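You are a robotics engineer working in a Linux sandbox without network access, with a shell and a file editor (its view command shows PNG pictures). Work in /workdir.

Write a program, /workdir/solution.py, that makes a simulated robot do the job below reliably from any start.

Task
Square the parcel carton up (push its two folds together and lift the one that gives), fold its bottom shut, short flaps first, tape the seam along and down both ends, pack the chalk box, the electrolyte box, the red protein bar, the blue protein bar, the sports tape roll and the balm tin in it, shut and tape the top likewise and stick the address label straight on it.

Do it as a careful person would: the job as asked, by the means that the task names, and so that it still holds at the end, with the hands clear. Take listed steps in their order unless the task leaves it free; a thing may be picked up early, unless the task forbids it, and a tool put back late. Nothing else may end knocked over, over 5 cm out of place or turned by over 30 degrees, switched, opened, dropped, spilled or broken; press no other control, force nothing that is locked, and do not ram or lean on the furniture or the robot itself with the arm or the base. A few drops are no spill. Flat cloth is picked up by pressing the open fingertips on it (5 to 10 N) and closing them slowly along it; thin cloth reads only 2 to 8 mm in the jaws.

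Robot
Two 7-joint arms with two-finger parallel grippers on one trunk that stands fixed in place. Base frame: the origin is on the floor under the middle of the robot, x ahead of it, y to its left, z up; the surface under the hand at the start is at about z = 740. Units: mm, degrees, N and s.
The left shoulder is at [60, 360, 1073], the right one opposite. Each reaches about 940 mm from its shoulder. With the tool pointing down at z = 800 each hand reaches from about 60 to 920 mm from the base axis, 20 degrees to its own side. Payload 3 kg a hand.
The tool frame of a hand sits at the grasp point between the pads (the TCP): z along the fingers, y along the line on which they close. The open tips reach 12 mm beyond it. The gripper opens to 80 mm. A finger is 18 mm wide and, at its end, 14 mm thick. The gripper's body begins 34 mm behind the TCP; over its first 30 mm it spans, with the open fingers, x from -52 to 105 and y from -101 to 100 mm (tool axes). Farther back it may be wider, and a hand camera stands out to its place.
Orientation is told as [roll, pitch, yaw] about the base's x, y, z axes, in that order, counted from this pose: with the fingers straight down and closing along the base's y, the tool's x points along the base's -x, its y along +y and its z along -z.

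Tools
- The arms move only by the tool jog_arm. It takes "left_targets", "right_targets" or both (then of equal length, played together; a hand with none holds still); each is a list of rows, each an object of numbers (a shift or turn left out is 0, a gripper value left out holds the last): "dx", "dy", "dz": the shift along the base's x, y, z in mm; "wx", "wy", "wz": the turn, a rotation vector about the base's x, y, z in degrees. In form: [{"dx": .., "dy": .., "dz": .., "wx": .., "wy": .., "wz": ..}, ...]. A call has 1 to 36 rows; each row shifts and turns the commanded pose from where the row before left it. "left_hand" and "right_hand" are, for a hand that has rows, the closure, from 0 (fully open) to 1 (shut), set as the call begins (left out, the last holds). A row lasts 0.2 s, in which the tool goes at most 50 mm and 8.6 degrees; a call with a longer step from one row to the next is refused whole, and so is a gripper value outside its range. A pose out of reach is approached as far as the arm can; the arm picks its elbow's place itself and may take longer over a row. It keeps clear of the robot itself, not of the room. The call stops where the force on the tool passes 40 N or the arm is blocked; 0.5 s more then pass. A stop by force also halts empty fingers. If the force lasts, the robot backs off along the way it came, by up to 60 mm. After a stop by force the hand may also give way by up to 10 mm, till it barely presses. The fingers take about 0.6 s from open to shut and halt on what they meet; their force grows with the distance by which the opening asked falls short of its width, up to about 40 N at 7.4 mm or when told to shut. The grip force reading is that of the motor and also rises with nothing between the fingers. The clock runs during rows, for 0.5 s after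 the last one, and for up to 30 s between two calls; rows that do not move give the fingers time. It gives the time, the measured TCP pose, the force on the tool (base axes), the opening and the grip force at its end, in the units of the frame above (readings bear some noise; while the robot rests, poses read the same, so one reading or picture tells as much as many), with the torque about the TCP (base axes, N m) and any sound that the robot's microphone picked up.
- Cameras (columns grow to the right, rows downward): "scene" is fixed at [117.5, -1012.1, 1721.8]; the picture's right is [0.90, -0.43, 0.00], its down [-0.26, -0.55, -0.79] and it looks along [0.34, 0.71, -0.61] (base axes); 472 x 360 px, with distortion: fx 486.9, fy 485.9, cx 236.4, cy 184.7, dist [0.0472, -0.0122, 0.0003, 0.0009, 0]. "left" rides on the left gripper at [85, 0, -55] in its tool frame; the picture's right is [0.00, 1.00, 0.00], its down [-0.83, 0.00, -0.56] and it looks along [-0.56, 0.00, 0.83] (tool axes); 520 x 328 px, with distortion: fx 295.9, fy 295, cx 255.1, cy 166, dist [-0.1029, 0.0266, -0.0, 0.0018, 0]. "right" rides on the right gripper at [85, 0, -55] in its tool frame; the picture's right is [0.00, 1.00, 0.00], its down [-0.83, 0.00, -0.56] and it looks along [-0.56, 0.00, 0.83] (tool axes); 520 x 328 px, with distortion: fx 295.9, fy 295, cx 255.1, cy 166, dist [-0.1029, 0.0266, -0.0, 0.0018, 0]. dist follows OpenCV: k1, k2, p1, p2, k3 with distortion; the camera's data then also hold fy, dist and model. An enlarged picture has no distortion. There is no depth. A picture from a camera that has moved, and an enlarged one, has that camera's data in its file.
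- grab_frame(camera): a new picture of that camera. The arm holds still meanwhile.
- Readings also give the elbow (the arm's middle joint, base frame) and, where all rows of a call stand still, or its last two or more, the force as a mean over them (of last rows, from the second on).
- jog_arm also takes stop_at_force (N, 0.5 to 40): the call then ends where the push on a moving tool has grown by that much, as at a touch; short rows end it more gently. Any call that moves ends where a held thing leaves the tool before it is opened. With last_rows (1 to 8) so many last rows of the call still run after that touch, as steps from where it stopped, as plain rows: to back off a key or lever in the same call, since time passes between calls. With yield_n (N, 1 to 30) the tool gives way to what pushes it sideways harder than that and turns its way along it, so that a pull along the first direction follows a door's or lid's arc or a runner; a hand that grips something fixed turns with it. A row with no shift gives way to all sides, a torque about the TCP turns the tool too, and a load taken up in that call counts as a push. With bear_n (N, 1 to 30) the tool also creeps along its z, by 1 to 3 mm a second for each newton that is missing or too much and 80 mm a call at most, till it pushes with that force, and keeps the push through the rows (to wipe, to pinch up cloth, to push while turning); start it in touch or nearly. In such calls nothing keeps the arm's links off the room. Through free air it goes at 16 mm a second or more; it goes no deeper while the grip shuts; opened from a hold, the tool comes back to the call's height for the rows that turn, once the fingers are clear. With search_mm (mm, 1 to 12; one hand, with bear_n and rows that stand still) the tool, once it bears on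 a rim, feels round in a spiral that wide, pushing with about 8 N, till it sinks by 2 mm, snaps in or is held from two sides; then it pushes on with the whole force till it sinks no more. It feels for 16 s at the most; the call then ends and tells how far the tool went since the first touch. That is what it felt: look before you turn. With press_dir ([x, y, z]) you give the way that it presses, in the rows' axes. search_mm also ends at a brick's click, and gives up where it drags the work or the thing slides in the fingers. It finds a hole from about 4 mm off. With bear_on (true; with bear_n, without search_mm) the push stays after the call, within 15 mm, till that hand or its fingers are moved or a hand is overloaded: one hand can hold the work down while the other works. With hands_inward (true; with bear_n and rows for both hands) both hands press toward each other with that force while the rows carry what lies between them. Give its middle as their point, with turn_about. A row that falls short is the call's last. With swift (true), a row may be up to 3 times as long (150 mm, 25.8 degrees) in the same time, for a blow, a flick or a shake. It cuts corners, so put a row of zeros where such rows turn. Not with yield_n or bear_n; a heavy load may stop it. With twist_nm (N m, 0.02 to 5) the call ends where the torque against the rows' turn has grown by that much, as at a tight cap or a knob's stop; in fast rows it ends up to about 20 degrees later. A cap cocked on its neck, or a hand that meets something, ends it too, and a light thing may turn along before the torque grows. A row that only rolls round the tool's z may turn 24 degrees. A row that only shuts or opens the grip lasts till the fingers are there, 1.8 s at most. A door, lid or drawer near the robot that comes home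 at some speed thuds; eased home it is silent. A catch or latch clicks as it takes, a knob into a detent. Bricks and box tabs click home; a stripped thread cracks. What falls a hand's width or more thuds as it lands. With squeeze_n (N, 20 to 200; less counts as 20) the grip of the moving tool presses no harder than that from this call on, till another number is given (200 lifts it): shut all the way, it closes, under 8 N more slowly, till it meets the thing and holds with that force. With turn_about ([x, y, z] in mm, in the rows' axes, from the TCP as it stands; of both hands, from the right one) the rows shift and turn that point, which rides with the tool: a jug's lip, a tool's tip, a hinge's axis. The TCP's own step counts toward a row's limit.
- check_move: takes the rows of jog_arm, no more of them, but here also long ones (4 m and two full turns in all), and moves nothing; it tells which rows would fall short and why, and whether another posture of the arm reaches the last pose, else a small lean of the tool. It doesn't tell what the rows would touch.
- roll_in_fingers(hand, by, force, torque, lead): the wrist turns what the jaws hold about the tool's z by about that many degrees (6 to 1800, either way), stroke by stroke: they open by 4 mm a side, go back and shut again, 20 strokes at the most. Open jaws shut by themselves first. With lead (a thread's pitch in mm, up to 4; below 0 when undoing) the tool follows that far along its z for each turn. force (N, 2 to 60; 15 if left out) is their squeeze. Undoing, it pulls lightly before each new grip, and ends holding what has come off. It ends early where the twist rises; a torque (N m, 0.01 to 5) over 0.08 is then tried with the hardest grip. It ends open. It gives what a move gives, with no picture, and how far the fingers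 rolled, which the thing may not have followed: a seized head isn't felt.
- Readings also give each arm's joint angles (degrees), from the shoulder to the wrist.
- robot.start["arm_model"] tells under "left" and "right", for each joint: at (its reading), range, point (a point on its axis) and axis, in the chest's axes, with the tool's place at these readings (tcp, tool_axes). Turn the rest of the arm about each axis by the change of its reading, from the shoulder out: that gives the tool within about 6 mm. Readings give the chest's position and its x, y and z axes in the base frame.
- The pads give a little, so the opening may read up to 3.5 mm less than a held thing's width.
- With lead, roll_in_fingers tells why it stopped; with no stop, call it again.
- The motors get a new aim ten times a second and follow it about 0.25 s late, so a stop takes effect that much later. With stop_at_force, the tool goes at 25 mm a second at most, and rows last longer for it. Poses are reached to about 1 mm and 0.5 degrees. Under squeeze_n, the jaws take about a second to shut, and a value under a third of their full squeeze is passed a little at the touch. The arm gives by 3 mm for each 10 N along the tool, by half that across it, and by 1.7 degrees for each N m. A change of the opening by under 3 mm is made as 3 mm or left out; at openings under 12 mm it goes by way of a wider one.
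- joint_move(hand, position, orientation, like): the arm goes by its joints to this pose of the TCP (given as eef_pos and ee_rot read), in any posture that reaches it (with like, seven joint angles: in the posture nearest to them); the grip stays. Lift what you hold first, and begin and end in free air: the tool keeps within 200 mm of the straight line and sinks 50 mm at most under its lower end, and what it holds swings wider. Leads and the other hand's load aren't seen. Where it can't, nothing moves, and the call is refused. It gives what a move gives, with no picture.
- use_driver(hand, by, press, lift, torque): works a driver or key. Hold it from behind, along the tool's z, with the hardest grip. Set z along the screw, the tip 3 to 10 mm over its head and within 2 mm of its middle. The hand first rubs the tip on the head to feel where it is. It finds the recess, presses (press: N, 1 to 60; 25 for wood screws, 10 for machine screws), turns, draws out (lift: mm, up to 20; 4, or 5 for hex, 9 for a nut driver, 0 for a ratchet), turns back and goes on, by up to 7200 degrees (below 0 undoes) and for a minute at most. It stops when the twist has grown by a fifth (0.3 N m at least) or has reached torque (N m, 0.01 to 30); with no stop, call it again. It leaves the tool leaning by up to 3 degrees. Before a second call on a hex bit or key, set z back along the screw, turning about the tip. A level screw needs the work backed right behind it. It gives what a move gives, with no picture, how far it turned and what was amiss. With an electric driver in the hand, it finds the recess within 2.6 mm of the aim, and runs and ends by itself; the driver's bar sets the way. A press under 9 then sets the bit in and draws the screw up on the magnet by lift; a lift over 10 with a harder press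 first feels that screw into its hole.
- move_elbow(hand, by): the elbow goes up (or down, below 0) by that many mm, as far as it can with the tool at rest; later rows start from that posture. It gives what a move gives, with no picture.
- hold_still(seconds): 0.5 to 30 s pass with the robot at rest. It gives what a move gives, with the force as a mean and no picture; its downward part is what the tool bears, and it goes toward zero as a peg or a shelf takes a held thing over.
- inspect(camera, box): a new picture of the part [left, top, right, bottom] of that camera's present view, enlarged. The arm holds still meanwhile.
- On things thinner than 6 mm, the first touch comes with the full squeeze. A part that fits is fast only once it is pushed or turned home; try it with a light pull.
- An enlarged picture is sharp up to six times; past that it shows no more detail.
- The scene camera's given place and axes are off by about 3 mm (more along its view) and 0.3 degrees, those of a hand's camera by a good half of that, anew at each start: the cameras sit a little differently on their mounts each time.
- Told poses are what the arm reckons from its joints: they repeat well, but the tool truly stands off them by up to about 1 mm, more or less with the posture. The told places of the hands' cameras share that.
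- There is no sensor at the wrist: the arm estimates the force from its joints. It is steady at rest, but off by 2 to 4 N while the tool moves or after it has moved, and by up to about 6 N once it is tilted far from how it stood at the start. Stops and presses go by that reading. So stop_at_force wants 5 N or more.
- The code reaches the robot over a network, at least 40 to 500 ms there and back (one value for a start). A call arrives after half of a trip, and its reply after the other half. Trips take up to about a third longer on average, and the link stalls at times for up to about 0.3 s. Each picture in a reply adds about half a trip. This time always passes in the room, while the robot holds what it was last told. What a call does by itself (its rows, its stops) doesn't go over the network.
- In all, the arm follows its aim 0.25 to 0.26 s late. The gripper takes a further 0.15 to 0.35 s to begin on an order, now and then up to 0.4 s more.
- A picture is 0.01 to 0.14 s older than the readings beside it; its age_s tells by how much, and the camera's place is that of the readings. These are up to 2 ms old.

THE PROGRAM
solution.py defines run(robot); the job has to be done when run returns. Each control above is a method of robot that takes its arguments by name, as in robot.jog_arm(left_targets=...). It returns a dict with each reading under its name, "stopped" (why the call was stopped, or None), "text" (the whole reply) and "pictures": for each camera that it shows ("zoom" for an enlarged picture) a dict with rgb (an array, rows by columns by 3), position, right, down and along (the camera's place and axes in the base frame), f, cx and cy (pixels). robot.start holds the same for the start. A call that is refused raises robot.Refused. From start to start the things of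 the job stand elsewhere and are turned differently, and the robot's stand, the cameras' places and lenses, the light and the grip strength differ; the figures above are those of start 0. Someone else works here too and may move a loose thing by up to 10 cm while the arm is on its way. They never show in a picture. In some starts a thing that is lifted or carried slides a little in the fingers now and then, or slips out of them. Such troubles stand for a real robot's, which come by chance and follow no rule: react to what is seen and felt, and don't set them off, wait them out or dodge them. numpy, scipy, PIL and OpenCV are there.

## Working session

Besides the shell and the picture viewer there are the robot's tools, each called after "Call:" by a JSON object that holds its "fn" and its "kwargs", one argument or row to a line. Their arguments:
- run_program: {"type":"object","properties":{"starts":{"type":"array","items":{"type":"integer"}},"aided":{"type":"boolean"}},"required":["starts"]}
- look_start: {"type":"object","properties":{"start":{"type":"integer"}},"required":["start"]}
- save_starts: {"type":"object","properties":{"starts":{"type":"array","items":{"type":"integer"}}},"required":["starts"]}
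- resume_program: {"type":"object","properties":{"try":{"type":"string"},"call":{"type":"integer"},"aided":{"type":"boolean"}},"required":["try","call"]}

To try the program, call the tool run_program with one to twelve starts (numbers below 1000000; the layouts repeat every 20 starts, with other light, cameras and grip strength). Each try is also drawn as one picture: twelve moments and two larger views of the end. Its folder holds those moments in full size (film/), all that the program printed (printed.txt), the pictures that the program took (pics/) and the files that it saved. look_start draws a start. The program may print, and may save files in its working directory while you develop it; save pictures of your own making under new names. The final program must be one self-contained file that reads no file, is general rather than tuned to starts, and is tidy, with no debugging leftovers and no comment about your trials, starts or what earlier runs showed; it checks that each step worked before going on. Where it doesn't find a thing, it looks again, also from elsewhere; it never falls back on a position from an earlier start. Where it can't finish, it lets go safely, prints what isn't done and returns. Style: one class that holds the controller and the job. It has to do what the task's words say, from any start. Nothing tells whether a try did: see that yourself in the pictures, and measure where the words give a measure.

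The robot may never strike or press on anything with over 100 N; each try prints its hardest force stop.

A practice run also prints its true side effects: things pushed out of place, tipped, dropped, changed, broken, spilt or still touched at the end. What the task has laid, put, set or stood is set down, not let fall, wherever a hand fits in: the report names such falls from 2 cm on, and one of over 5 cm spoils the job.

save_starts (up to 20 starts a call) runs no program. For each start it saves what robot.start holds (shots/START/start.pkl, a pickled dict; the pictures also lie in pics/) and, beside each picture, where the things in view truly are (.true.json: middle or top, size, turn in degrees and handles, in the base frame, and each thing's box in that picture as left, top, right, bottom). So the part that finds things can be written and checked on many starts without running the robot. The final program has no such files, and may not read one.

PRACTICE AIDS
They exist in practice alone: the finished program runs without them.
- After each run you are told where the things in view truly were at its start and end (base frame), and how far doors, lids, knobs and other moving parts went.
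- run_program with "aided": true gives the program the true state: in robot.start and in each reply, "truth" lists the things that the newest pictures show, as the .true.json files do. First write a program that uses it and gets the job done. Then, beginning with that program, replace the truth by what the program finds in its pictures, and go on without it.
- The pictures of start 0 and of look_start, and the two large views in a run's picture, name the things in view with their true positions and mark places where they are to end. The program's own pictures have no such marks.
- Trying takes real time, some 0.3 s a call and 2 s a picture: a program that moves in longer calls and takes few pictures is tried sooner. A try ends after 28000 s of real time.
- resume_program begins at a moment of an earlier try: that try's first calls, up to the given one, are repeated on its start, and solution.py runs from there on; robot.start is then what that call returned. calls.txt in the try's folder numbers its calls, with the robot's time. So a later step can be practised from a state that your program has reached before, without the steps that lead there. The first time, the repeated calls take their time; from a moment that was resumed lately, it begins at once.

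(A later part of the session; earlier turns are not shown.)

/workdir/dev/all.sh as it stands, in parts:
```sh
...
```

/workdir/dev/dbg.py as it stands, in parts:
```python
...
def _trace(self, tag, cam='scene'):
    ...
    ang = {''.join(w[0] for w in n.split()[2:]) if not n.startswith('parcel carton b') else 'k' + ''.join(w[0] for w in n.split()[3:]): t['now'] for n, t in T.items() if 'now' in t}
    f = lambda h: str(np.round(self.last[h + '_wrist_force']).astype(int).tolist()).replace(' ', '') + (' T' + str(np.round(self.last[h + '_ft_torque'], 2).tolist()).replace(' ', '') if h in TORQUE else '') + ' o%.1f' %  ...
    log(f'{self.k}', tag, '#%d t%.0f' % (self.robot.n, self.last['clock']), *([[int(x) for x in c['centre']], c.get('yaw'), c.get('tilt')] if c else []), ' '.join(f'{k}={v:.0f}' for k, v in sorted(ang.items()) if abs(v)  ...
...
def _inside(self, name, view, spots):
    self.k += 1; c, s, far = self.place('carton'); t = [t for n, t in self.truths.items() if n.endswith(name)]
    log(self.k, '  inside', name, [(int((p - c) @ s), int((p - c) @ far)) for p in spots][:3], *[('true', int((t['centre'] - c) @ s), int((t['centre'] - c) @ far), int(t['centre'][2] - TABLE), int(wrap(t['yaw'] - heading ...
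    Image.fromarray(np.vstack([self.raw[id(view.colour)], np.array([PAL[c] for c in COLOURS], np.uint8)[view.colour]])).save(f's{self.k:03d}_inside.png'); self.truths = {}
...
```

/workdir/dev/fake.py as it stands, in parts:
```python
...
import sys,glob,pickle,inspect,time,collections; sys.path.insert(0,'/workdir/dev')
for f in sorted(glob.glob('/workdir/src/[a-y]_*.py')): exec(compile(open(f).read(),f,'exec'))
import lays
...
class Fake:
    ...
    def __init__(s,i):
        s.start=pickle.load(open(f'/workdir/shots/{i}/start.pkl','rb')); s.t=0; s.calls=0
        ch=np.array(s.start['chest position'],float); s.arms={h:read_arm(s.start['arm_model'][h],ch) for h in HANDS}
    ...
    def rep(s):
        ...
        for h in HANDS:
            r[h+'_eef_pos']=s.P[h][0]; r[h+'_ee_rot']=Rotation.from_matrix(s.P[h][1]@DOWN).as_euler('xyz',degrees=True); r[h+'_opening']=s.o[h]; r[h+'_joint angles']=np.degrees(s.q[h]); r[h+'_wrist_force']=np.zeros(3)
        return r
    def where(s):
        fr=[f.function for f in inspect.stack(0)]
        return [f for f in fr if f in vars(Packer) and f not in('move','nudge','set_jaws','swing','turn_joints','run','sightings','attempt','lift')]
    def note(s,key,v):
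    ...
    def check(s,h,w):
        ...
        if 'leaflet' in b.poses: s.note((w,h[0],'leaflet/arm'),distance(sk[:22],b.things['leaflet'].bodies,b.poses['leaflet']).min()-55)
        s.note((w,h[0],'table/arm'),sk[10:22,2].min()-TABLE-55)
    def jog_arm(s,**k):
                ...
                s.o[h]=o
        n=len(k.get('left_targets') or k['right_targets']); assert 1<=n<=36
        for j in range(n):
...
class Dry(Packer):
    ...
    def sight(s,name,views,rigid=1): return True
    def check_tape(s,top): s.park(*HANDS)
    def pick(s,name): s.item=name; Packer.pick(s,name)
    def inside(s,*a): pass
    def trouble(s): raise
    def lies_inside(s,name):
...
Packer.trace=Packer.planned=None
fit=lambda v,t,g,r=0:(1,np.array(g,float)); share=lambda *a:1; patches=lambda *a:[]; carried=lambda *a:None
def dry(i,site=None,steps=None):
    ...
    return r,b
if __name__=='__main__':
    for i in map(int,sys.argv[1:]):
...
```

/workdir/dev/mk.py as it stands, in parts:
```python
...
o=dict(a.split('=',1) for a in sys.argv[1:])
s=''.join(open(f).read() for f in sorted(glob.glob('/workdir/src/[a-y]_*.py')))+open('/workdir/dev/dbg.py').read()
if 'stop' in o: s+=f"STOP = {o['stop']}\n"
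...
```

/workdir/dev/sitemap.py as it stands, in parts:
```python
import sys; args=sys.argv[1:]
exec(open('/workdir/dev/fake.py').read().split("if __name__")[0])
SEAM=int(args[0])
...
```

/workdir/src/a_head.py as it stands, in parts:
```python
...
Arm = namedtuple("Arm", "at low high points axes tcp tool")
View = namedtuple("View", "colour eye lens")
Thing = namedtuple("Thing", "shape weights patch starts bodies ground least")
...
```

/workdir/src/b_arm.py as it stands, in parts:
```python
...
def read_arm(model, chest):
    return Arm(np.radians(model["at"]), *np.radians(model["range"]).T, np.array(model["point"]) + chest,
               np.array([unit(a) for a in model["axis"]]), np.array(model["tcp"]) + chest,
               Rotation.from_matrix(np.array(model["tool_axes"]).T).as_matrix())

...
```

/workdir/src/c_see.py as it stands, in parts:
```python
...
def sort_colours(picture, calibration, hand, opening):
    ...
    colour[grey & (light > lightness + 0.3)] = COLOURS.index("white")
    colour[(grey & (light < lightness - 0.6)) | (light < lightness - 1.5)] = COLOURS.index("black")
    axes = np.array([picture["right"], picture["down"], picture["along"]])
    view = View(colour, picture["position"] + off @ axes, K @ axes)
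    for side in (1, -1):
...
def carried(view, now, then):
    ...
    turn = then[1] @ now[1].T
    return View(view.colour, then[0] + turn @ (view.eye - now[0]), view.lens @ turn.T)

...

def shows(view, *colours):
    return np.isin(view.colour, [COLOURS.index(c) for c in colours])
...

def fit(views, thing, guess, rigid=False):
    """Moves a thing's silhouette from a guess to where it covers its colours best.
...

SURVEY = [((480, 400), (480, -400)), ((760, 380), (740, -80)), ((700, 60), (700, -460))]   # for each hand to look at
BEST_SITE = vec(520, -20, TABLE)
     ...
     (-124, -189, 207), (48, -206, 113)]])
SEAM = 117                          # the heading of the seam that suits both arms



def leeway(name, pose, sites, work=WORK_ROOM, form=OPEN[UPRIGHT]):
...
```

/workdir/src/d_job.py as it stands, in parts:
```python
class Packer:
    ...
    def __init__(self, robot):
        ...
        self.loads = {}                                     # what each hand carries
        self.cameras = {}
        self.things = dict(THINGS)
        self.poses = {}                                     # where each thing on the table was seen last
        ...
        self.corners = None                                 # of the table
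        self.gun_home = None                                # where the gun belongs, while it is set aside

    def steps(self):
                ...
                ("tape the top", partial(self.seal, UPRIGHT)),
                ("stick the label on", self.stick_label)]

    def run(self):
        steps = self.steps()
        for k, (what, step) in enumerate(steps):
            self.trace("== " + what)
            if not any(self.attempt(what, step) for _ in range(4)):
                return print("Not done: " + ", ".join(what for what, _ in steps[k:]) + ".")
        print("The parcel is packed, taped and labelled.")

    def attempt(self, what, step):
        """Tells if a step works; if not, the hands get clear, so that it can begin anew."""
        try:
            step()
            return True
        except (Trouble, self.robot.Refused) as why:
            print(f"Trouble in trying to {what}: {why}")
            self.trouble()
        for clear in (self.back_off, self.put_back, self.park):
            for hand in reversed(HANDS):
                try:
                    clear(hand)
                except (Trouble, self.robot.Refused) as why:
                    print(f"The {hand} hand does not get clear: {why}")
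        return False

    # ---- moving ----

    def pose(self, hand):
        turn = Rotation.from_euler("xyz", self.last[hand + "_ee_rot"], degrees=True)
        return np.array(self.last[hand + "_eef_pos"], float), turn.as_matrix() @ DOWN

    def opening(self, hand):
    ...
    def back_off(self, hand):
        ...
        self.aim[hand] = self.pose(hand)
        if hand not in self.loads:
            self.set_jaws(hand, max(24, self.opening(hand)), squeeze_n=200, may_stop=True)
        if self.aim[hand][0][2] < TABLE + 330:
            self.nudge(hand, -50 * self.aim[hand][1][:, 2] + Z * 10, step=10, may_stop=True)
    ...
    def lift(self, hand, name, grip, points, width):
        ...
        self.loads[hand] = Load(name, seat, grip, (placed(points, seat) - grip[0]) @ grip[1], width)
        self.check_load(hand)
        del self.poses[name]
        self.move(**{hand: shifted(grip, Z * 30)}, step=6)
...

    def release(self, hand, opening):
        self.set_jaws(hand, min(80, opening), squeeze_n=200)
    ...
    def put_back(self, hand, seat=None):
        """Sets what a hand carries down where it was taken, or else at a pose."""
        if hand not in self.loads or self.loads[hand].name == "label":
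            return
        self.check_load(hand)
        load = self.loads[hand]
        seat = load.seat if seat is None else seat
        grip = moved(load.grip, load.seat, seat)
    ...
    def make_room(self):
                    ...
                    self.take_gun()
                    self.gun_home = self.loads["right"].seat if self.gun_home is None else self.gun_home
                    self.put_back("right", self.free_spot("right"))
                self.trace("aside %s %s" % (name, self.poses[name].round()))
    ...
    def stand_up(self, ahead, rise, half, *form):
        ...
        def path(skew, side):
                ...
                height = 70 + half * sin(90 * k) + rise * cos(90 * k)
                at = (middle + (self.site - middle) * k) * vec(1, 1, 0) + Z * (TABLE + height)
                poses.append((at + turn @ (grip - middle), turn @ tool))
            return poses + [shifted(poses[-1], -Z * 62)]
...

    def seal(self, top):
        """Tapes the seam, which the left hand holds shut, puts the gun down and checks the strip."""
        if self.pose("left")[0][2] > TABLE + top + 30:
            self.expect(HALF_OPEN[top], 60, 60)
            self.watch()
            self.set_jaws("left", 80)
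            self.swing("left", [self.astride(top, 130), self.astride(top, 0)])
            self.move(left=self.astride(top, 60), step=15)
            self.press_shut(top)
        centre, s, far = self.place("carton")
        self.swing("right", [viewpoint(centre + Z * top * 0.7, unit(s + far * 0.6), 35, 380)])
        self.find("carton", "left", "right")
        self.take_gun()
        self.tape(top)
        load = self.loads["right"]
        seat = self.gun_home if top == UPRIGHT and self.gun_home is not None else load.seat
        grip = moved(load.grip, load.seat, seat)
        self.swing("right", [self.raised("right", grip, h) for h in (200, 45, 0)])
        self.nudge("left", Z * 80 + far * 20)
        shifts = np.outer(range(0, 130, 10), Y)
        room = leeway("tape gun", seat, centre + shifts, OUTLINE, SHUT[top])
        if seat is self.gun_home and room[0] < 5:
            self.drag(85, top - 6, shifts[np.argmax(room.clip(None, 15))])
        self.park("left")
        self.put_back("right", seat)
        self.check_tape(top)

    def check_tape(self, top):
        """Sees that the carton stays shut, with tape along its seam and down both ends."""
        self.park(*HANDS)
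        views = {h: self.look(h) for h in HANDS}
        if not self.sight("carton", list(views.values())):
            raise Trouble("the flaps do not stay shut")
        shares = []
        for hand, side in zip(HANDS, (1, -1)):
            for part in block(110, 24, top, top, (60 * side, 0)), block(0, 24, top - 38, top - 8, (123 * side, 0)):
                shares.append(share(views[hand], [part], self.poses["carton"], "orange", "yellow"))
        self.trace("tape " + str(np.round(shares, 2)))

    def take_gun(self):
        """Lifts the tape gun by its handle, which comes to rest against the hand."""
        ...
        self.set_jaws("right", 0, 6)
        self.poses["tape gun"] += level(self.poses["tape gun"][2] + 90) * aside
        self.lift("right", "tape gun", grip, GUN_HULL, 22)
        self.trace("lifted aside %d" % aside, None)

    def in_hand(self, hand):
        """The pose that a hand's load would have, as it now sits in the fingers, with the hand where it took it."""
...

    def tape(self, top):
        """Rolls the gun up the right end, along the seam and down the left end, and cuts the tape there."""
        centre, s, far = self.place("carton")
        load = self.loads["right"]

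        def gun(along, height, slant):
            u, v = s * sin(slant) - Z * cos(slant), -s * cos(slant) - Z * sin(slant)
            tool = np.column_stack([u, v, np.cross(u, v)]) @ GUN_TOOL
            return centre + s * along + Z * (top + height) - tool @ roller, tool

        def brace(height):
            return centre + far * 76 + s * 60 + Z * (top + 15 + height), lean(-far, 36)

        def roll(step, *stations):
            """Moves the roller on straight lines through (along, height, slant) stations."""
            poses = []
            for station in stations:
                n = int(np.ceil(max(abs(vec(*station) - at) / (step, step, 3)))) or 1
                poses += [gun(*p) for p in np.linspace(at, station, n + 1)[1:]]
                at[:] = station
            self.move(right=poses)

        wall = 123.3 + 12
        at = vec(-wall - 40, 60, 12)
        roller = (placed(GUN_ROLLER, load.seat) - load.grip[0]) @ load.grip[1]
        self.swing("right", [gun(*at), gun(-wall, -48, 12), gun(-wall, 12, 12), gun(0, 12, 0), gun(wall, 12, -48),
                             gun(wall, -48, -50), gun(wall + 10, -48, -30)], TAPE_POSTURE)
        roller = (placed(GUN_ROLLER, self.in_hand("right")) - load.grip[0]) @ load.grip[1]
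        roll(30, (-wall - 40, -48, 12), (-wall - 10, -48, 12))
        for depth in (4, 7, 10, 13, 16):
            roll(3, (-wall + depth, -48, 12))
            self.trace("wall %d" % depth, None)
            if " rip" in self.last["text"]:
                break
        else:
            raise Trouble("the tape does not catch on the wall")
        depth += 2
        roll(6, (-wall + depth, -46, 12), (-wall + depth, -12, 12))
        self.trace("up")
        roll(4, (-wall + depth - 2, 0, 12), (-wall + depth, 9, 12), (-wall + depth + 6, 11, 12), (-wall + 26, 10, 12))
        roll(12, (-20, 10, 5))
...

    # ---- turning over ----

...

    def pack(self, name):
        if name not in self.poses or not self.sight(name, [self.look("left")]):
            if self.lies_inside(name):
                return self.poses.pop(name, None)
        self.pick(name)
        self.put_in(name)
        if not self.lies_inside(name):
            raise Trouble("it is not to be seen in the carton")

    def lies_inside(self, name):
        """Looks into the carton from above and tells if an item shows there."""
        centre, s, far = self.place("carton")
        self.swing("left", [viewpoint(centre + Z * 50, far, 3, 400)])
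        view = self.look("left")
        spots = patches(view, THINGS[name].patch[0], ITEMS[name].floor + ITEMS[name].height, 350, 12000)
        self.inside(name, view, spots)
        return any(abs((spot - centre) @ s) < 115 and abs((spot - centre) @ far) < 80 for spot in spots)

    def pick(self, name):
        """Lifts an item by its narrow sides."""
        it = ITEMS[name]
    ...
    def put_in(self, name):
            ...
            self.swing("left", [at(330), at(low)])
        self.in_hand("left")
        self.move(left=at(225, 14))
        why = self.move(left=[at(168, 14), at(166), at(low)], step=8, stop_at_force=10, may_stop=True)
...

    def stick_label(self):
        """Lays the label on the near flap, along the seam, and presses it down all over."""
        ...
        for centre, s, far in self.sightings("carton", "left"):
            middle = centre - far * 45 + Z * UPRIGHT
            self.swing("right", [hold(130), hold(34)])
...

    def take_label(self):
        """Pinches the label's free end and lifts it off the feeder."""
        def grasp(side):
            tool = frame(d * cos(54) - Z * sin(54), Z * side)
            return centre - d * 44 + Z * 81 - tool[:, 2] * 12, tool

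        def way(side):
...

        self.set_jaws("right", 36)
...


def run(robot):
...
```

View /tmp/m.png

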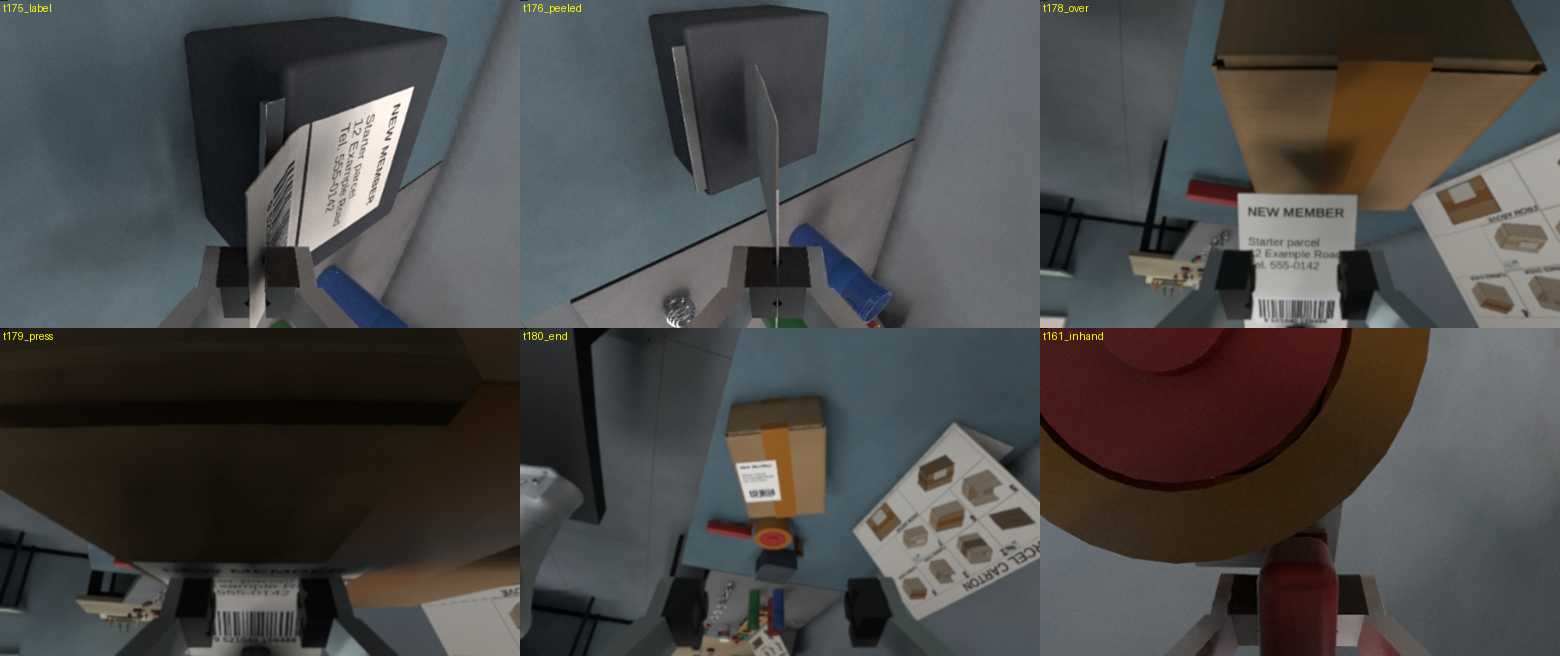

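```bash
cd /workdir && python3 - <<'E'
import re
def sub(f,a,b,n=1):
    s=open(f).read(); assert s.count(a)>=1,(f,a[:60]); assert n!=1 or s.count(a)==1,('many',a[:60]); open(f,'w').write(s.replace(a,b))
def between(f,a,b,new):
    s=open(f).read(); i=s.index(a); j=s.index(b,i); open(f,'w').write(s[:i]+new+s[j:])
A,C,D='src/a_head.py','src/c_see.py','src/d_job.py'
sub(A,'View = namedtuple("View", "colour eye lens")','View = namedtuple("View", "colour warmth eye lens")')
sub(C,'''    colour[(grey & (light < lightness - 0.6)) | (light < lightness - 1.5)] = COLOURS.index("black")
''','''    colour[(grey & (light < lightness - 0.6)) | (light + tint[..., 0].clip(0) < lightness - 1.5)] = COLOURS.index("black")
''')
sub(C,'view = View(colour, picture["position"] + off @ axes, K @ axes)','view = View(colour, tint[..., 0] - tint[..., 1], picture["position"] + off @ axes, K @ axes)')
sub(C,'return View(view.colour, then[0] + turn @ (view.eye - now[0]), view.lens @ turn.T)','return view._replace(eye=then[0] + turn @ (view.eye - now[0]), lens=view.lens @ turn.T)')
sub(C,'''def fit(views, thing, guess, rigid=False):''','''def taped(view, stations, pose):
    """How much warmer the carton's colour is on the seam's line than beside it, at (along, height) stations."""
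    points = [[(along, across, height) for across in (-58, -46, -12, -6, 6, 12, 46, 58)] for along, height in stations]
    warmth = cv2.remap(view.warmth, project(view, placed(points, pose)).astype(np.float32), None, cv2.INTER_LINEAR)
    return warmth[:, 2:6].mean(1) - warmth[:, [0, 1, 6, 7]].mean(1)


def fit(views, thing, guess, rigid=False):''')
sub(C,'''SEAM = 117                          # the heading of the seam that suits both arms


''','''SEAM = 117                          # the heading of the seam that suits both arms

''')
sub(C,'''SURVEY = [''','''STUCK_LABEL = THINGS["label"]._replace(shape=lambda: [block(114, 76, UPRIGHT, UPRIGHT)])

SURVEY = [''')

between(D,'    def seal(self, top):','    def take_gun(self):','''    def seal(self, top):
        """Tapes the seam, which the left hand holds shut, puts the gun down and checks the strip."""
        if self.pose("left")[0][2] > TABLE + top + 30:
            self.expect(HALF_OPEN[top], 60, 60)
            self.watch()
            self.set_jaws("left", 80)
            self.swing("left", [self.astride(top, 130), self.astride(top, 0)])
            self.move(left=self.astride(top, 60), step=15)
            self.press_shut(top)
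        if "right" not in self.loads:
            centre, s, far = self.place("carton")
            self.swing("right", [viewpoint(centre + Z * top * 0.7, unit(s + far * 0.6), 35, 380)])
            self.find("carton", "left", "right")
            self.take_gun()
        self.tape(top)
        self.put_gun_away(top)
        self.check_tape(top)

    def put_gun_away(self, top):
        """Lays the gun down: where it belongs, if it is not in the way there or if the top is taped."""
        load, (centre, _, far) = self.loads["right"], self.place("carton")
        self.nudge("left", Z * 80 + far * 20)
        stays = top == ON_LEGS and leeway("tape gun", self.gun_home, self.site[None])[0] < 0
        seat = load.seat if stays else self.gun_home
        self.swing("right", [self.raised("right", moved(load.grip, load.seat, seat), h) for h in (200, 45, 0)])
        shifts = np.outer(range(0, 130, 10), Y)
        room = leeway("tape gun", seat, centre + shifts, OUTLINE, SHUT[top])
        if top == UPRIGHT and room[0] < 5:
            self.drag(85, top - 6, shifts[np.argmax(room.clip(None, 15))])
        self.park("left")
        self.put_back("right", seat)
        if not stays:
            self.gun_home = None

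    def check_tape(self, top):
        """Sees that the carton stays shut, with tape all along its seam and down both ends."""
        centre, s, _ = self.place("carton")
        for hand, inward in zip(HANDS, (-s, s)):
            self.swing(hand, [viewpoint(centre + Z * top, inward, 50, 480)], PARK_POSTURE)
        views = [self.look(h) for h in HANDS]
        if not self.sight("carton", views):
            raise Trouble("the flaps do not stay shut")
        stations = np.array([(123, top - down) for down in (40, 30, 20, 10)] + [(a, top) for a in range(112, -1, -8)])
        contrast = [taped(view, stations * (side, 1), self.poses["carton"]) for view, side in zip(views, (1, -1))]
        self.trace("tape " + " | ".join(" ".join("%.0f" % (100 * x) for x in c) for c in contrast))
        if np.min(contrast) < 0.12:
            raise Trouble("the strip is not whole")

''')
sub(D,'''        self.lift("right", "tape gun", grip, GUN_HULL, 22)
''','''        if self.gun_home is None:
            self.gun_home = self.poses["tape gun"]
        self.lift("right", "tape gun", grip, GUN_HULL, 22)
''')
sub(D,'''        self.poses["tape gun"] += level(self.poses["tape gun"][2] + 90) * aside
''','''        self.poses["tape gun"] = self.poses["tape gun"] + level(self.poses["tape gun"][2] + 90) * aside
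''')
sub(D,'''                    self.gun_home = self.loads["right"].seat if self.gun_home is None else self.gun_home
''','')
sub(D,"# where the gun belongs, while it is set aside","# where the gun belongs, while it is away from there")
between(D,'    def tape(self, top):','    # ---- turning over ----','''    def tape(self, top):
        """Rolls the gun up the right end, along the seam and down the left end, and cuts the tape there.

        On the ends, the wrist twists on to press the roller; more and more, since the handle prises the jaws open.
        """
        centre, s, far = self.place("carton")
        load = self.loads["right"]

        def gun(along, height, slant, twist=0):
            u, v = s * sin(slant) - Z * cos(slant), -s * cos(slant) - Z * sin(slant)
            tool = np.column_stack([u, v, np.cross(u, v)]) @ GUN_TOOL
            return centre + s * along + Z * (top + height) - tool @ roller, rot(far, twist) @ tool

        def brace(height):
            return centre + far * 76 + s * 60 + Z * (top + 15 + height), lean(-far, 36)

        def roll(step, *stations):
            """Moves the roller on straight lines through (along, height, slant, twist) stations."""
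            poses = []
            for station in stations:
                n = int(np.ceil(max(abs(vec(*station) - at) / (step, step, 3, 1.5)))) or 1
                poses += [gun(*p) for p in np.linspace(at, station, n + 1)[1:]]
                at[:] = station
            self.move(right=poses)
            return self.last["right_wrist_force"][2]

        wall = 123.3 + 12
        at = vec(-wall - 40, 60, 12, 0)
        roller = (placed(GUN_ROLLER, load.seat) - load.grip[0]) @ load.grip[1]
        self.swing("right", [gun(*at), gun(-wall, -50, 12, 8), gun(-wall, 12, 12), gun(0, 12, 0), gun(wall, 12, -48),
                             gun(wall, -50, -52, -12), gun(wall + 10, -50, -26)], TAPE_POSTURE)
        roller = (placed(GUN_ROLLER, self.in_hand("right")) - load.grip[0]) @ load.grip[1]
        roll(30, (-wall - 40, -50, 12, 0), (-wall - 8, -50, 12, 0))
        roll(3, (-wall, -50, 12, 0), (-wall, -50, 12, 6))
        self.trace("wall", None)
        roll(4, (-wall, -2, 12, 10.5))
        self.trace("up", None)
        free = roll(4, (-wall + 1, 5, 12, 7), (-wall + 2, 14, 12, 1), (-wall + 8, 17, 12, 0), (-wall + 20, 17, 12, 0))
        self.trace("over", None)
        height = next((h for h in np.arange(15, -6, -1.5) if roll(3, (-wall + 20, h, 12, 0)) > free + 6), None)
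        if height is None:
            raise Trouble("the roller does not meet the top")
        roller, at[1] = roller + GUN_TOOL[0] * (9 - height) * -1, 9
        self.trace("felt %.1f" % height, None)
        roll(10, (-20, 8.5, 5, 0))
        self.trace("top", None)
        self.move(left=shifted(self.astride(top, 70), s * 40))
        self.swing("left", [shifted(brace(70), s * 30), brace(0)], BRACE_POSTURE)
        self.move(left=brace(15))
        self.move(left=brace(-8), step=4)
        self.trace("brace", None)
        roll(10, (30, 8.5, -13, 0), (wall - 18, 6, -46, 0))
        self.trace("end", None)
        roll(4, (wall - 8, 8, -48, 0), (wall - 3, 4, -50, -1), (wall, -4, -52, -8))
        self.trace("corner", None)
        roll(4, (wall, -50, -52, -13))
        self.trace("down", None)
        roll(4, (wall + 1, -50, -40, -6), (wall + 7, -50, -26, -6))
        self.trace("cut", None)
        roll(6, (wall + 25, -50, -28, -4))
        roll(30, (wall + 25, 40, -36, 0), (wall - 20, 60, -36, 0), (-30, 65, 5, 0), (-wall - 40, 70, 12, 0))
        self.trace("away", None)

''')
sub(D,"roller + GUN_TOOL[0] * (9 - height) * -1, 9","roller + GUN_TOOL[0] * (height - 9), 9")
between(D,'    def pack(self, name):','    def pick(self, name):','''    def pack(self, name):
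        if name in self.dropped and self.lies_inside(name):
            return self.poses.pop(name, None)
        if "left" not in self.loads:
            self.pick(name)
        self.dropped.add(name)
        self.put_in(name)
        if not self.lies_inside(name):
            raise Trouble("it is not to be seen in the carton")

    def lies_inside(self, name):
        """Looks into the carton from above and tells if an item's colour shows there."""
        centre, _, far = self.place("carton")
        self.swing("left", [viewpoint(centre + Z * 50, far, 3, 400)])
        view = self.look("left")
        part = share(view, [block(200, 140, 20, 60)], self.poses["carton"], ITEMS[name].colour)
        self.inside(name, view, part)
        return part > 0.004

''')
sub(D,'''        self.cameras = {}
''','''        self.dropped = set()                                # the items that may have got into the carton
        self.cameras = {}
''')
sub(D,'''                at = (middle + (self.site - middle) * k) * vec(1, 1, 0) + Z * (TABLE + height)
''','''                x, y, _ = middle + (self.site - middle) * k
                at = vec(max(x, self.site[0]), y, TABLE + height)
''')
sub(D,'middle = centre - far * 45 + Z * UPRIGHT','middle = centre - far * 43.5 + Z * UPRIGHT')
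sub('dev/dbg.py',"[(int((p - c) @ s), int((p - c) @ far)) for p in spots][:3],","'%.4f' % spots,")
sub('dev/dbg.py',"' o%.1f' % self.opening(h) +","' o%.1f' % self.opening(h) + (' g%.0f' % self.last[h + '_grasp_force'] if tag.startswith('lifted') and h == 'right' else '') +")
E
grep -n "def sight" -A 40 src/d_job.py | head -60
```

```text
279:    def sight(self, name, views, rigid=True):
280-        """Looks for a thing in views, first where it was seen last; notes its pose and tells if it was found."""
281-        thing = self.things[name]
282-        quality, pose = fit(views, thing, self.poses[name], rigid) if name in self.poses else (0, None)
283-        if quality < thing.least:
284-            matches = [(quality, pose) for view in views for quality, pose in search(view, thing)
285-                       if self.room(vec(*pose[:2], TABLE), name) > 0]
286-            quality, pose = max(matches, key=lambda match: match[0], default=(0, None))
287-        self.seen(name, quality, pose, views)
288-        if quality >= thing.least:
289-            self.poses[name] = pose
290-        return quality >= thing.least
291-
292-    def find(self, name, *hands, rigid=True):
293-        """Looks for a thing from where these hands are, and if need be with the last of them from elsewhere."""
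294-        if self.sight(name, [self.look(h) for h in hands], rigid):
295-            return
296-        hand = hands[-1]
297-        side = 1 if hand == "left" else -1
298-        spots = [self.place(name)[0]] if name in self.poses else []
299-        for spot in spots + [vec(x, y * side, TABLE) for y in (330, 100, 520, -80) for x in (680, 450, 820)]:
300-            self.swing(hand, [viewpoint(spot, X, np.interp(spot[0], [450, 900], [5, 30]), 520)])
301-            if self.sight(name, [self.look(hand)], rigid):
302-                return
303-        raise Trouble(f"the {name} is not to be found")
304-
305:    def sightings(self, name, *hands):
306-        """Gives a thing's place, to go toward, again and again till a look from there shows that it has stayed."""
307-        for _ in range(5):
308-            before = self.poses[name]
309-            yield self.place(name)
310-            self.find(name, *hands)
311-            if abs(self.poses[name] - before)[:3].max() < 8:
312-                yield self.place(name)
313-                return
314-        raise Trouble(f"the {name} does not stay in one place")
315-
316-    def watch(self):
317-        """Has both hands stand back and look at the carton; gives the numbers of its shape."""
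318-        self.park(*HANDS)
319-        self.find("carton", *HANDS, rigid=False)
320-        return self.poses["carton"][3:]
321-
322-    def survey(self):
323-        """Looks the table over, calibrates the hands' cameras, finds all things and chooses where to work."""
324-        shots = {h: [] for h in HANDS}
325-        for spots in SURVEY:
326-            self.move(**{h: viewpoint(vec(*spot, TABLE), X, np.interp(spot[0], [450, 900], [5, 25]), 560)
327-                         for h, spot in zip(HANDS, spots)}, jaws=dict(left=80, right=80))
328-            for h in HANDS:
329-                shots[h].append((self.snap(h), self.pose(h)))
330-        self.cameras = {h: calibrate([picture for picture, _ in shots[h]]) for h in HANDS}
331-        views = [sort_colours(picture, self.cameras[h], pose, 80) for h in HANDS for picture, pose in shots[h]]
332-        for name in ("carton", "tape gun", "leaflet", "label", *reversed(ITEMS)):
333-            if not self.sight(name, views) and name != "leaflet":
334-                self.find(name, "left" if name in ITEMS else "right")
335-        self.corners = table_corners(views)
336-        self.choose_site()
337-
338-    # ---- making room ----
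```

```bash
cd /workdir && tail -22 runs/082_start48/log.txt | cut -c1-260
```

```text
132 trouble #466 t875 [679, 23, 792] -63.0 90  L [2,-1,2] o47.5 m22 R [0,0,-1] T[0.03,0.14,0.07] o49.0 m47
     left [652, -66, 1133] [33, 52, 3, 28, 2, 106, 36]
     right [470, -322, 1232] [12, -30, -9, 127, 8, 78, -68]
133   inside blue protein bar [] ('true', 0, -39, 58, 0, 0)
134   see blue protein bar q0.00 None  FAIL
135   see blue protein bar q0.00 None  FAIL
136   see blue protein bar q0.00 None  FAIL
137   see blue protein bar q0.00 None  FAIL
138   see blue protein bar q0.00 None  FAIL
139   see blue protein bar q0.00 None  FAIL
140   see blue protein bar q0.00 None  FAIL
141   see blue protein bar q0.05 [681, 832, -2] err 113.7 864.8 -29.0 FAIL
142   see blue protein bar q0.00 [690, 836, 0] err 122.7 868.9 -27.1 FAIL
143   see blue protein bar q0.04 [681, 830, -6] err 113.6 862.8 -32.9 FAIL
144   see blue protein bar q0.00 None  FAIL
145   see blue protein bar q0.00 None  FAIL
      plan left room 6 [ 672.  -80. 1142.]
TROUBLE pack:1301 pick:1331 find:806 swing:682 _move2:1532 Trouble('left hand out of reach, approached as far as the arm can: row 1 (row 1: the arm is stretched; short by 26.0 mm and 0.0 degrees)')
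146 trouble #511 t936 [679, 23, 792] -63.0 90  L [4,1,3] o47.5 m22 R [0,0,-1] T[0.0,0.2,-0.04] o49.0 m48
     left [653, -66, 1132] [34, 52, 0, 28, 5, 106, 35]
     right [471, -320, 1232] [12, -30, -9, 126, 8, 78, -68]
end t946 cpu 34
```

```bash
cd /workdir && cat > dev/ed.py <<'E'
A,B,C,D=['/workdir/src/'+n for n in('a_head.py','b_arm.py','c_see.py','d_job.py')]
def sub(f,a,b,n=1):
    s=open(f).read(); assert s.count(a)>=1,(f,a[:60]); assert n!=1 or s.count(a)==1,('many',a[:60]); open(f,'w').write(s.replace(a,b))
def between(f,a,b,new):
    s=open(f).read(); i=s.index(a); j=s.index(b,i); open(f,'w').write(s[:i]+new+s[j:])
E
python3 - <<'E'
exec(open('/workdir/dev/ed.py').read())
between(D,'    def run(self):','    # ---- moving ----','''    def run(self):
        steps = self.steps()
        for k, (what, step) in enumerate(steps):
            self.trace("== " + what)
            for last_try in (False, False, False, True):
                try:
                    step()
                    break
                except (Trouble, self.robot.Refused) as why:
                    print(f"Trouble in trying to {what}: {why}")
                    self.trouble()
                    self.get_clear(last_try)
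            else:
                return print("Not done: " + ", ".join(what for what, _ in steps[k:]) + ".")
        print("The parcel is packed, taped and labelled.")

    def get_clear(self, for_good):
        """Draws the hands back and sets their loads down, so that a step can begin anew; the label is kept till last."""
        def unload(hand):
            if self.holds(hand) and (for_good or self.loads[hand].name != "label"):
                self.put_back(hand)

        for clear in (self.back_off, unload, self.park):
            for hand in reversed(HANDS):
                try:
                    clear(hand)
                except (Trouble, self.robot.Refused) as why:
                    print(f"The {hand} hand does not get clear: {why}")

''')
sub(D,'''                ("stick the label on", self.stick_label)]''','''                ("take the label", self.take_label),
                ("stick the label on", self.stick_label)]''')
between(D,'        self.check_load(hand)\n        del self.poses[name]','    def release(','''        if not self.holds(hand):
            raise Trouble(f"the {name} is not in the fingers")
        del self.poses[name]
        self.move(**{hand: shifted(grip, Z * 30)}, step=6)
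        self.move(**{hand: [self.raised(hand, grip, h) for h in (60, 150)]}, step=20)

    def holds(self, hand):
        """Tells if a hand has a load; one that has slipped out is to be looked for where it was taken."""
        if hand in self.loads and abs(self.opening(hand) - self.loads[hand].width) > 6:
            load = self.loads.pop(hand)
            self.poses[load.name] = load.seat
        return hand in self.loads

''')
sub(D,'''        if hand not in self.loads or self.loads[hand].name == "label":
            return
        self.check_load(hand)
        load = self.loads[hand]
''','''        load = self.loads[hand]
''')
sub(D,'''        if hand not in self.loads:
            self.set_jaws(hand, max(24, self.opening(hand)), squeeze_n=200, may_stop=True)
''','''        self.set_jaws(hand, 0 if hand in self.loads else max(40, self.opening(hand)), may_stop=True)
''')
between(D,'            matches = [(quality, pose) for view in views for quality, pose in search(view, thing)','            quality, pose = max(matches','''            matches = [(quality, pose) for view in views for quality, pose in search(view, thing)
                       if self.room(sight_line(view, pose), name).min() > 0]
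''')
sub(C,'''def shows(view, *colours):''','''def sight_line(view, pose):
    """The lowest points of the line from the middle of a pose to a view's eye."""
    foot = vec(*pose[:2], TABLE + 8)
    return foot + np.outer(range(0, 50, 8), (view.eye - foot) / (view.eye - foot)[2])


def shows(view, *colours):''')
sub(D,'''            self.swing(hand, [viewpoint(spot, X, np.interp(spot[0], [450, 900], [5, 30]), 520)])
            if self.sight(name, [self.look(hand)], rigid):
                return
''','''            pose = viewpoint(spot, X, np.interp(spot[0], [450, 900], [5, 30]), 500)
            if self.plan(hand, [pose])[0] > 8:
                self.swing(hand, [pose])
                if self.sight(name, [self.look(hand)], rigid):
                    return
''')
sub(B,'''    return Arm(np.radians(model["at"]), *np.radians(model["range"]).T, np.array(model["point"]) + chest,
''','''    low, high = np.radians(model["range"]).T
    low[3] = max(low[3], 0.4)       # the robot does not stretch an arm any farther
    return Arm(np.radians(model["at"]), low, high, np.array(model["point"]) + chest,
''')
between(D,'    def in_hand(self, hand):','    def tape(self, top):','''    def roller_in_hand(self):
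        """Where the gun's roller is, in the tool's axes; a look at the gun tells if it has slid in the fingers."""
        if not self.holds("right"):
            raise Trouble("the tape gun is not in the fingers")
        load = self.loads["right"]
        quality, seat = fit([carried(self.look("right"), self.pose("right"), load.grip)], THINGS[load.name], load.seat)
        self.trace("inhand %.2f %s" % (quality, (seat - load.seat).round(1)), "right")
        slid = (seat - load.seat) @ level(load.seat[2])
        return (GUN_ROLLER - GUN_GRIP + X * slid * (quality > 0.85 and abs(slid) > 3)) @ GUN_TOOL

''')
sub(D,'''        load = self.loads["right"]

        def gun(along''','''
        def gun(along''')
sub(D,'''        roller = (placed(GUN_ROLLER, load.seat) - load.grip[0]) @ load.grip[1]
''','''        roller = (GUN_ROLLER - GUN_GRIP) @ GUN_TOOL
''')
sub(D,'''        roller = (placed(GUN_ROLLER, self.in_hand("right")) - load.grip[0]) @ load.grip[1]
''','''        roller = self.roller_in_hand()
''')
sub(D,'''        self.in_hand("left")
''','''        if not self.holds("left"):
            raise Trouble("it is not in the fingers")
''')
between(D,'    def stick_label(self):','def run(robot):','''    def take_label(self):
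        """Pinches the label's free end and lifts it off the feeder."""
        def grasp(side):
            tool = frame(d * cos(54) - Z * sin(54), Z * side)
            return centre - d * 44 + Z * 81 - tool[:, 2] * 12, tool

        def way(side):
            return [shifted(grasp(side), by) for by in (Z * 60 - d * 15, -d * 24, 0, Z * 105)]

        self.set_jaws("right", 36)
        centre, d, _ = self.place("label")
        side = max((1, -1), key=lambda k: min(15, self.plan("right", way(k))[0])
                   + min(10, self.hand_room(shifted(grasp(k), -d * 24), 36, "label")))
        for centre, d, _ in self.sightings("label", "right"):
            self.swing("right", way(side))
        self.move(right=way(side)[1], step=20)
        self.move(right=grasp(side), step=8)
        self.set_jaws("right", 0)
        self.trace("label %d" % side, "right")
        self.move(right=way(side)[3], step=5)
        left_over = share(self.look("right"), THINGS["label"].shape(), self.poses["label"], "white")
        self.trace("peeled %.2f" % left_over, "right")
        if left_over > 0.5:
            raise Trouble("it stays on the feeder")
        self.loads["right"] = Load("label", self.poses["label"], grasp(side), block(50, 50, 20, 110), 0)

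    def stick_label(self):
        """Lays the label on the near flap, along the seam, presses it down all over and sees that it lies straight."""
        def hold(height):
            back = np.interp(height, [34, 50, 70, 85], [103, 98, 86, 73.5])
            side = np.sign(self.loads["right"].grip[1][2, 1])
            return middle + s * (52 - back) + Z * height, frame(s * cos(40) - Z * sin(40), Z * side)

        def dab(along, height):
            return middle + s * along + Z * (14.9 + height), lean(-s, 30)

        self.set_jaws("left", 30)
        for centre, s, far in self.sightings("carton", "left"):
            middle = centre - far * 43.5 + Z * UPRIGHT
            if "right" in self.loads:
                self.swing("right", [hold(130), hold(34)])
            self.swing("left", [dab(130, 90), dab(45, 0), dab(-50, 0)])
        self.trace("over", "left")
        if "right" in self.loads:
            self.move(right=[hold(h) for h in (85, 70, 50, 34)], step=6)
            self.move(left=dab(42, 15))
            self.move(left=dab(42, -3), step=3)
            self.trace("press", "left")
            self.release("right", 16)
            self.nudge("right", -s * 32 + Z * 8, step=3)
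            self.nudge("right", -s * 60 + Z * 80)
        for opening in (4, 30, 50):
            self.move(left=[dab(45, 8)] * 3, jaws=dict(left=opening), step=20)
            self.move(left=[dab(along, h) for along in np.linspace(45, -50, 7) for h in (5, 1, -3, -3, 5)], step=20)
        self.nudge("left", Z * 100 + s * 40)
        self.watch()
        quality, pose = fit([self.look(h) for h in HANDS], STUCK_LABEL, vec(*middle[:2], heading(s)))
        self.trace("end q%.2f s %.1f far %.1f turn %.1f" % (quality, (pose - self.place("carton")[0]) @ s,
                   (pose - self.place("carton")[0]) @ far, pose[2] - self.poses["carton"][2]), "left")
        if quality < 0.8 or abs(wrap(pose[2] - self.poses["carton"][2], 180)) > 6:
            raise Trouble("it does not lie flat and straight")


''')
sub('/workdir/dev/fake.py',"    def inside(s,*a): pass","    def inside(s,*a): pass\n    def roller_in_hand(s): return (GUN_ROLLER - GUN_GRIP) @ GUN_TOOL")
sub('/workdir/dev/fake.py',"    def check_tape(s,top): s.park(*HANDS)\n","")
sub('/workdir/dev/fake.py',"share=lambda *a:1;","share=lambda *a:.1; taped=lambda *a:[1];")
sub('/workdir/dev/fake.py',"r[h+'_wrist_force']=np.zeros(3)","r[h+'_wrist_force']=Z*(7 if s.calls%6==0 else 0)")
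sub('/workdir/dev/fake.py',"        s.note((w,h[0],'table/arm')","        if h in b.loads and b.loads[h].name=='tape gun': s.note((w,h[0],'load/arm'),cKDTree(skeleton(s.arms[o],s.q[o][None])[0]).query(pts[-len(b.loads[h].points):])[0].min()-55)\n        s.note((w,h[0],'table/arm')")
sub('/workdir/dev/fake.py',"r[h+'_wrist_force']=Z*(7 if s.calls%6==0 else 0)","r[h+'_wrist_force']=Z*(7 if s.where()[:1]==['tape'] and inspect.stack(0)[3].frame.f_locals.get('stations',[[0,99]])[0][1]<=9 else 0)")
E
cat > /tmp/g.py <<'E'
exec(open('/workdir/dev/pv.py').read()); import pickle
for f in sorted(glob.glob('runs/082_start*/t0[4-6]*_inhand.png'))[:6]:
    d=f.rsplit('/',1)[0]; S=pickle.load(open(d+'/state5.pkl','rb')); p=load(f[:-4]); v=see(p,S['cameras']['right'],22)
    seat=vec(600,-300,0); grip=(placed(GUN_GRIP,seat),GUN_TOOL)
    q,pose=fit([carried(v,handpose(p),grip)],THINGS['tape gun'],seat); print(f,round(q,2),(pose-seat).round(1))
E
python3 /tmp/g.py; time bash dev/all.sh
```

```text
runs/082_start40/t049_inhand.png 0.98 [-0.   0.4  0.3]
runs/082_start40/t064_inhand.png 0.98 [1.  0.6 0.2]
runs/082_start42/t049_inhand.png 0.98 [ 3.7  1.2 -0.3]
runs/082_start44/t055_inhand.png 0.98 [-1.1  0.5  0.5]
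runs/082_start47/t056_inhand.png 0.98 [0.4 0.9 0.3]
runs/082_start48/t049_inhand.png 0.98 [1.6 1.1 1.2]
Traceback (most recent call last): File "/workdir/dev/fake.py", line 87, in <module>
 File "/workdir/dev/fake.py", line 83, in dry if steps is None or k<steps: step()
 ~~~~^^ File "/workdir/src/d_job.py", line 645, in seal
 File "/workdir/src/d_job.py", line 748, in tape raise Trouble("the roller does not meet the top")
Trouble: the roller does not meet the top Traceback (most recent call last):
 File "/workdir/dev/fake.py", line 87, in <module> t0=time.time(); r,b=dry(i)
 ~~~^^^ File "/workdir/dev/fake.py", line 83, in dry
 if steps is None or k<steps: step() ~~~~^^
 File "/workdir/src/d_job.py", line 645, in seal self.tape(top)
 ~~~~~~~~~^^^^^ File "/workdir/src/d_job.py", line 748, in tape
 raise Trouble("the roller does not meet the top") Trouble: the roller does not meet the top
real	0m4.867s
user	0m8.750s
sys	0m0.186s
```

```bash
cd /workdir && python3 - <<'E'
exec(open('/workdir/dev/ed.py').read())
sub(D,"X * slid * (quality > 0.85 and abs(slid) > 3))","X * slid * (quality > 0.85))")
sub(D,"(-wall + 2, 14, 12, 1), (-wall + 8, 17, 12, 0), (-wall + 20, 17, 12, 0))","(-wall + 2, 13, 12, 1), (-wall + 8, 16, 12, 0), (-wall + 20, 16, 12, 0))")
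sub(D,"np.arange(15, -6, -1.5)","np.arange(12, -6, -1.5)")
F='/workdir/dev/fake.py'
sub(F,"Z*(7 if s.where()[:1]==['tape'] and inspect.stack(0)[3].frame.f_locals.get('stations',[[0,99]])[0][1]<=9 else 0)","Z*2.5*s.ones")
sub(F,"s.t=0; s.calls=0","s.t=0; s.calls=0; s.ones=0")
sub(F,"assert 1<=n<=36","assert 1<=n<=36; s.ones=s.ones+1 if n<=2 else 0")
E
time bash dev/all.sh
```

```text
0 site [545. 20.] room 128 reach 0 tape.r.ARMS=-9
1 site [515. -60.] room 91 reach 40 open_tube.l.chalk=-7 tape.r.JOINT=-25
2 site [580. -10.] room 96 reach 0 pick.l.JOINT=7
3 site [520. -40.] room 48 reach 40 spot 24 30 aside red protein bar [ 600. 260. -101.] tape.r.JOINT=7
4 site [520. -20.] room 24 reach 20 spot 10 30 aside tape gun [ 600. -320. -28.] tape.r.JOINT=8 tape.r.ARMS=-4
5 site [580. -25.] room 99 reach 0 
6 site [480. -35.] room 14 reach 3 spot 15 30 aside tape gun [ 700. -340. 2.] put_back.r.JOINT=7 fold_short.l.JOINT=9 tape.r.JOINT=-20 tape.r.ARMS=-5 rake.l.JOINT=3 rake.l.red=-8
7 site [485. -30.] room 17 reach 2 spot 24 30 aside tape gun [ 700. -400. 29.] tape.r.JOINT=-24 tape.r.ARMS=-7 pick.l.JOINT=8 rake.l.red=-8 take_label.r.JOINT=8
8 site [580. -20.] room 88 reach 0 
9 site [480. -35.] room 14 reach 3 spot 14 30 aside tape gun [ 720. -280. 2.] put_back.r.JOINT=8 fold_short.l.JOINT=9 tape.r.JOINT=-20 tape.r.ARMS=-6 pick.l.leaflet=-4 rake.l.red=-8
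10 site [530. -40.] room 110 reach 0 open_tube.l.blue=-2 tape.r.JOINT=8
11 site [505. -35.] room 98 reach 23 stand_up.l.ARMS=-2 tape.r.JOINT=-31 tape.r.ARMS=-2 pick.l.leaflet=-8
12 site [580. -20.] room 90 reach 0 open_tube.l.red=-9 open_tube.l.blue=-15 pick.l.JOINT=7
13 site [480. -35.] room 14 reach 3 spot 9 30 aside tape gun [ 740. -340. 2.] spot 30 30 aside electrolyte box [600. 260. 123.] fold_short.l.JOINT=9 tape.r.JOINT=-20 tape.r.ARMS=-5 rake.l.JOINT=8 rake.l.balm=-10
14 site [520. -20.] room 20 reach 20 spot 8 30 aside tape gun [ 380. -240. -66.] tape.r.JOINT=8 tape.r.ARMS=-4
15 site [530. -20.] room 129 reach 0 tape.r.JOINT=8 tape.r.ARMS=-1
16 site [520. -20.] room 24 reach 20 spot 10 30 aside tape gun [ 600. -320. -28.] tape.r.JOINT=8 tape.r.ARMS=-4 rake.l.chalk=-15 rake.l.red=-8
17 site [530. 5.] room 26 reach 0 tape.r.JOINT=9 tape.r.ARMS=-11
18 site [530. -20.] room 81 reach 0 spot 35 30 aside tape gun [ 620. -360. 7.] tape.r.JOINT=8 tape.r.ARMS=-1
19 site [490. -25.] room 21 reach 1 tape.r.JOINT=-29 tape.r.ARMS=-9 rake.l.sports=-11
real	2m35.067s
user	4m52.498s
sys	0m2.955s
```

```bash
cd /workdir && cat > dev/t_tape.py <<'E'
import sys; L=sys.argv[1:]; exec(open('/workdir/dev/fake.py').read().split("if __name__")[0])
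def tr(s,tag,cam=None):
    r=s.robot
    if 'tape' in r.where():
        lo={n:v for (w,h,n),v in r.low.items() if w=='tape' and h=='r'}; r.low={}
        s.out.append('%s J%.0f A%.0f L%.0f'%(tag.split()[0],lo.get('JOINT',99),min(30,lo.get('ARMS',99)),lo.get('load/arm',99))+(' '+str(np.degrees(r.q['right']).round().astype(int).tolist()).replace(' ','') if lo.get('JOINT',99)<9 else ''))
Dry.trace=tr
for i in map(int,L):
    r=Fake(i); b=Dry(r); r.b=b; b.i=i; b.notes=[]; b.force_site=None; b.out=[]
    b.survey(); b.make_room()
    for top in (ON_LEGS,UPRIGHT):
        b.expect(SHUT[top],at=(b.site,SEAM)); b.park(*HANDS); b.swing('left',[b.astride(top,130),b.astride(top,0)]); b.move(left=b.astride(top,0)); b.out=[]
        b.seal(top); print(i,b.site[:2],top,' | '.join(b.out))
E
python3 dev/t_tape.py 6 0 11 19
```

```text
Traceback (most recent call last):
  File "/workdir/dev/t_tape.py", line 12, in <module>
    b.expect(SHUT[top],at=(b.site,SEAM)); b.park(*HANDS); b.swing('left',[b.astride(top,130),b.astride(top,0)]); b.move(left=b.astride(top,0)); b.out=[]
                                                          ~~~~~~~^^^^^^^^^^^^^^^^^^^^^^^^^^^^^^^^^^^^^^^^^^^^^^
  File "/workdir/src/d_job.py", line 181, in swing
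    self.turn_joints(hand, stop)
    ~~~~~~~~~~~~~~~~^^^^^^^^^^^^
  File "/workdir/src/d_job.py", line 188, in turn_joints
    self.last = self.robot.joint_move(
                ~~~~~~~~~~~~~~~~~~~~~^
  File "<string>", line 52, in joint_move
IndexError: list index out of range
```

```bash
cd /workdir && sed -i "s/'attempt','lift')\]/'attempt','lift')]+['-']/" dev/fake.py && python3 dev/t_tape.py 6 0 11 19
```

```text
6 [480. -35.] 189 wall J24 A30 L191 | up J24 A30 L159 | over J29 A30 L162 | felt J32 A30 L170 | top J27 A30 L80 | brace J99 A30 L99 | end J26 A30 L33 | corner J41 A-0 L35 | down J49 A-5 L34 | cut J21 A-2 L34 | away J-20 A30 L33 [80,-34,-75,127,-133,-9,107]
6 [480. -35.] 105 wall J7 A30 L191 [-85,85,80,141,-150,24,81] | up J8 A30 L159 [-86,81,85,141,-141,21,83] | over J19 A30 L162 | felt J21 A30 L170 | top J19 A30 L80 | brace J99 A30 L99 | end J20 A19 L33 | corner J40 A-1 L35 | down J41 A-0 L34 | cut J23 A11 L34 | away J23 A23 L33
0 [545.  20.] 189 wall J26 A30 L191 | up J26 A30 L159 | over J30 A30 L162 | felt J35 A30 L170 | top J29 A30 L80 | brace J99 A30 L99 | end J29 A25 L16 | corner J45 A-4 L16 | down J42 A-9 L34 | cut J35 A-5 L31 | away J32 A18 L16
0 [545.  20.] 105 wall J10 A30 L191 | up J11 A30 L159 | over J20 A30 L162 | felt J21 A30 L170 | top J19 A30 L80 | brace J99 A30 L99 | end J20 A15 L29 | corner J36 A-1 L35 | down J35 A-1 L34 | cut J29 A11 L34 | away J20 A21 L19
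11 [505. -35.] 189 wall J25 A30 L191 | up J25 A30 L159 | over J30 A30 L162 | felt J35 A30 L170 | top J30 A30 L80 | brace J99 A30 L99 | end J30 A30 L33 | corner J44 A3 L35 | down J49 A-2 L34 | cut J26 A2 L34 | away J-31 A30 L33 [87,-32,-82,122,-132,-10,106]
11 [505. -35.] 105 wall J7 A30 L191 [-81,85,80,136,-149,23,80] | up J8 A30 L159 [-82,80,85,136,-140,20,82] | over J20 A30 L162 | felt J22 A30 L170 | top J19 A30 L80 | brace J99 A30 L99 | end J20 A24 L33 | corner J40 A4 L35 | down J39 A4 L34 | cut J25 A16 L34 | away J25 A28 L33
19 [490. -25.] 189 wall J25 A30 L191 | up J25 A30 L159 | over J30 A30 L162 | felt J34 A30 L170 | top J29 A30 L80 | brace J99 A30 L99 | end J29 A27 L33 | corner J44 A-3 L35 | down J50 A-9 L34 | cut J26 A-5 L34 | away J-29 A30 L33 [83,-33,-78,125,-133,-8,107]
19 [490. -25.] 105 wall J7 A30 L191 [-82,85,80,139,-150,25,82] | up J8 A30 L159 [-83,81,85,139,-141,22,84] | over J19 A30 L162 | felt J21 A30 L170 | top J19 A30 L80 | brace J99 A30 L99 | end J20 A16 L33 | corner J41 A-4 L35 | down J40 A-3 L34 | cut J24 A9 L34 | away J25 A21 L33
```

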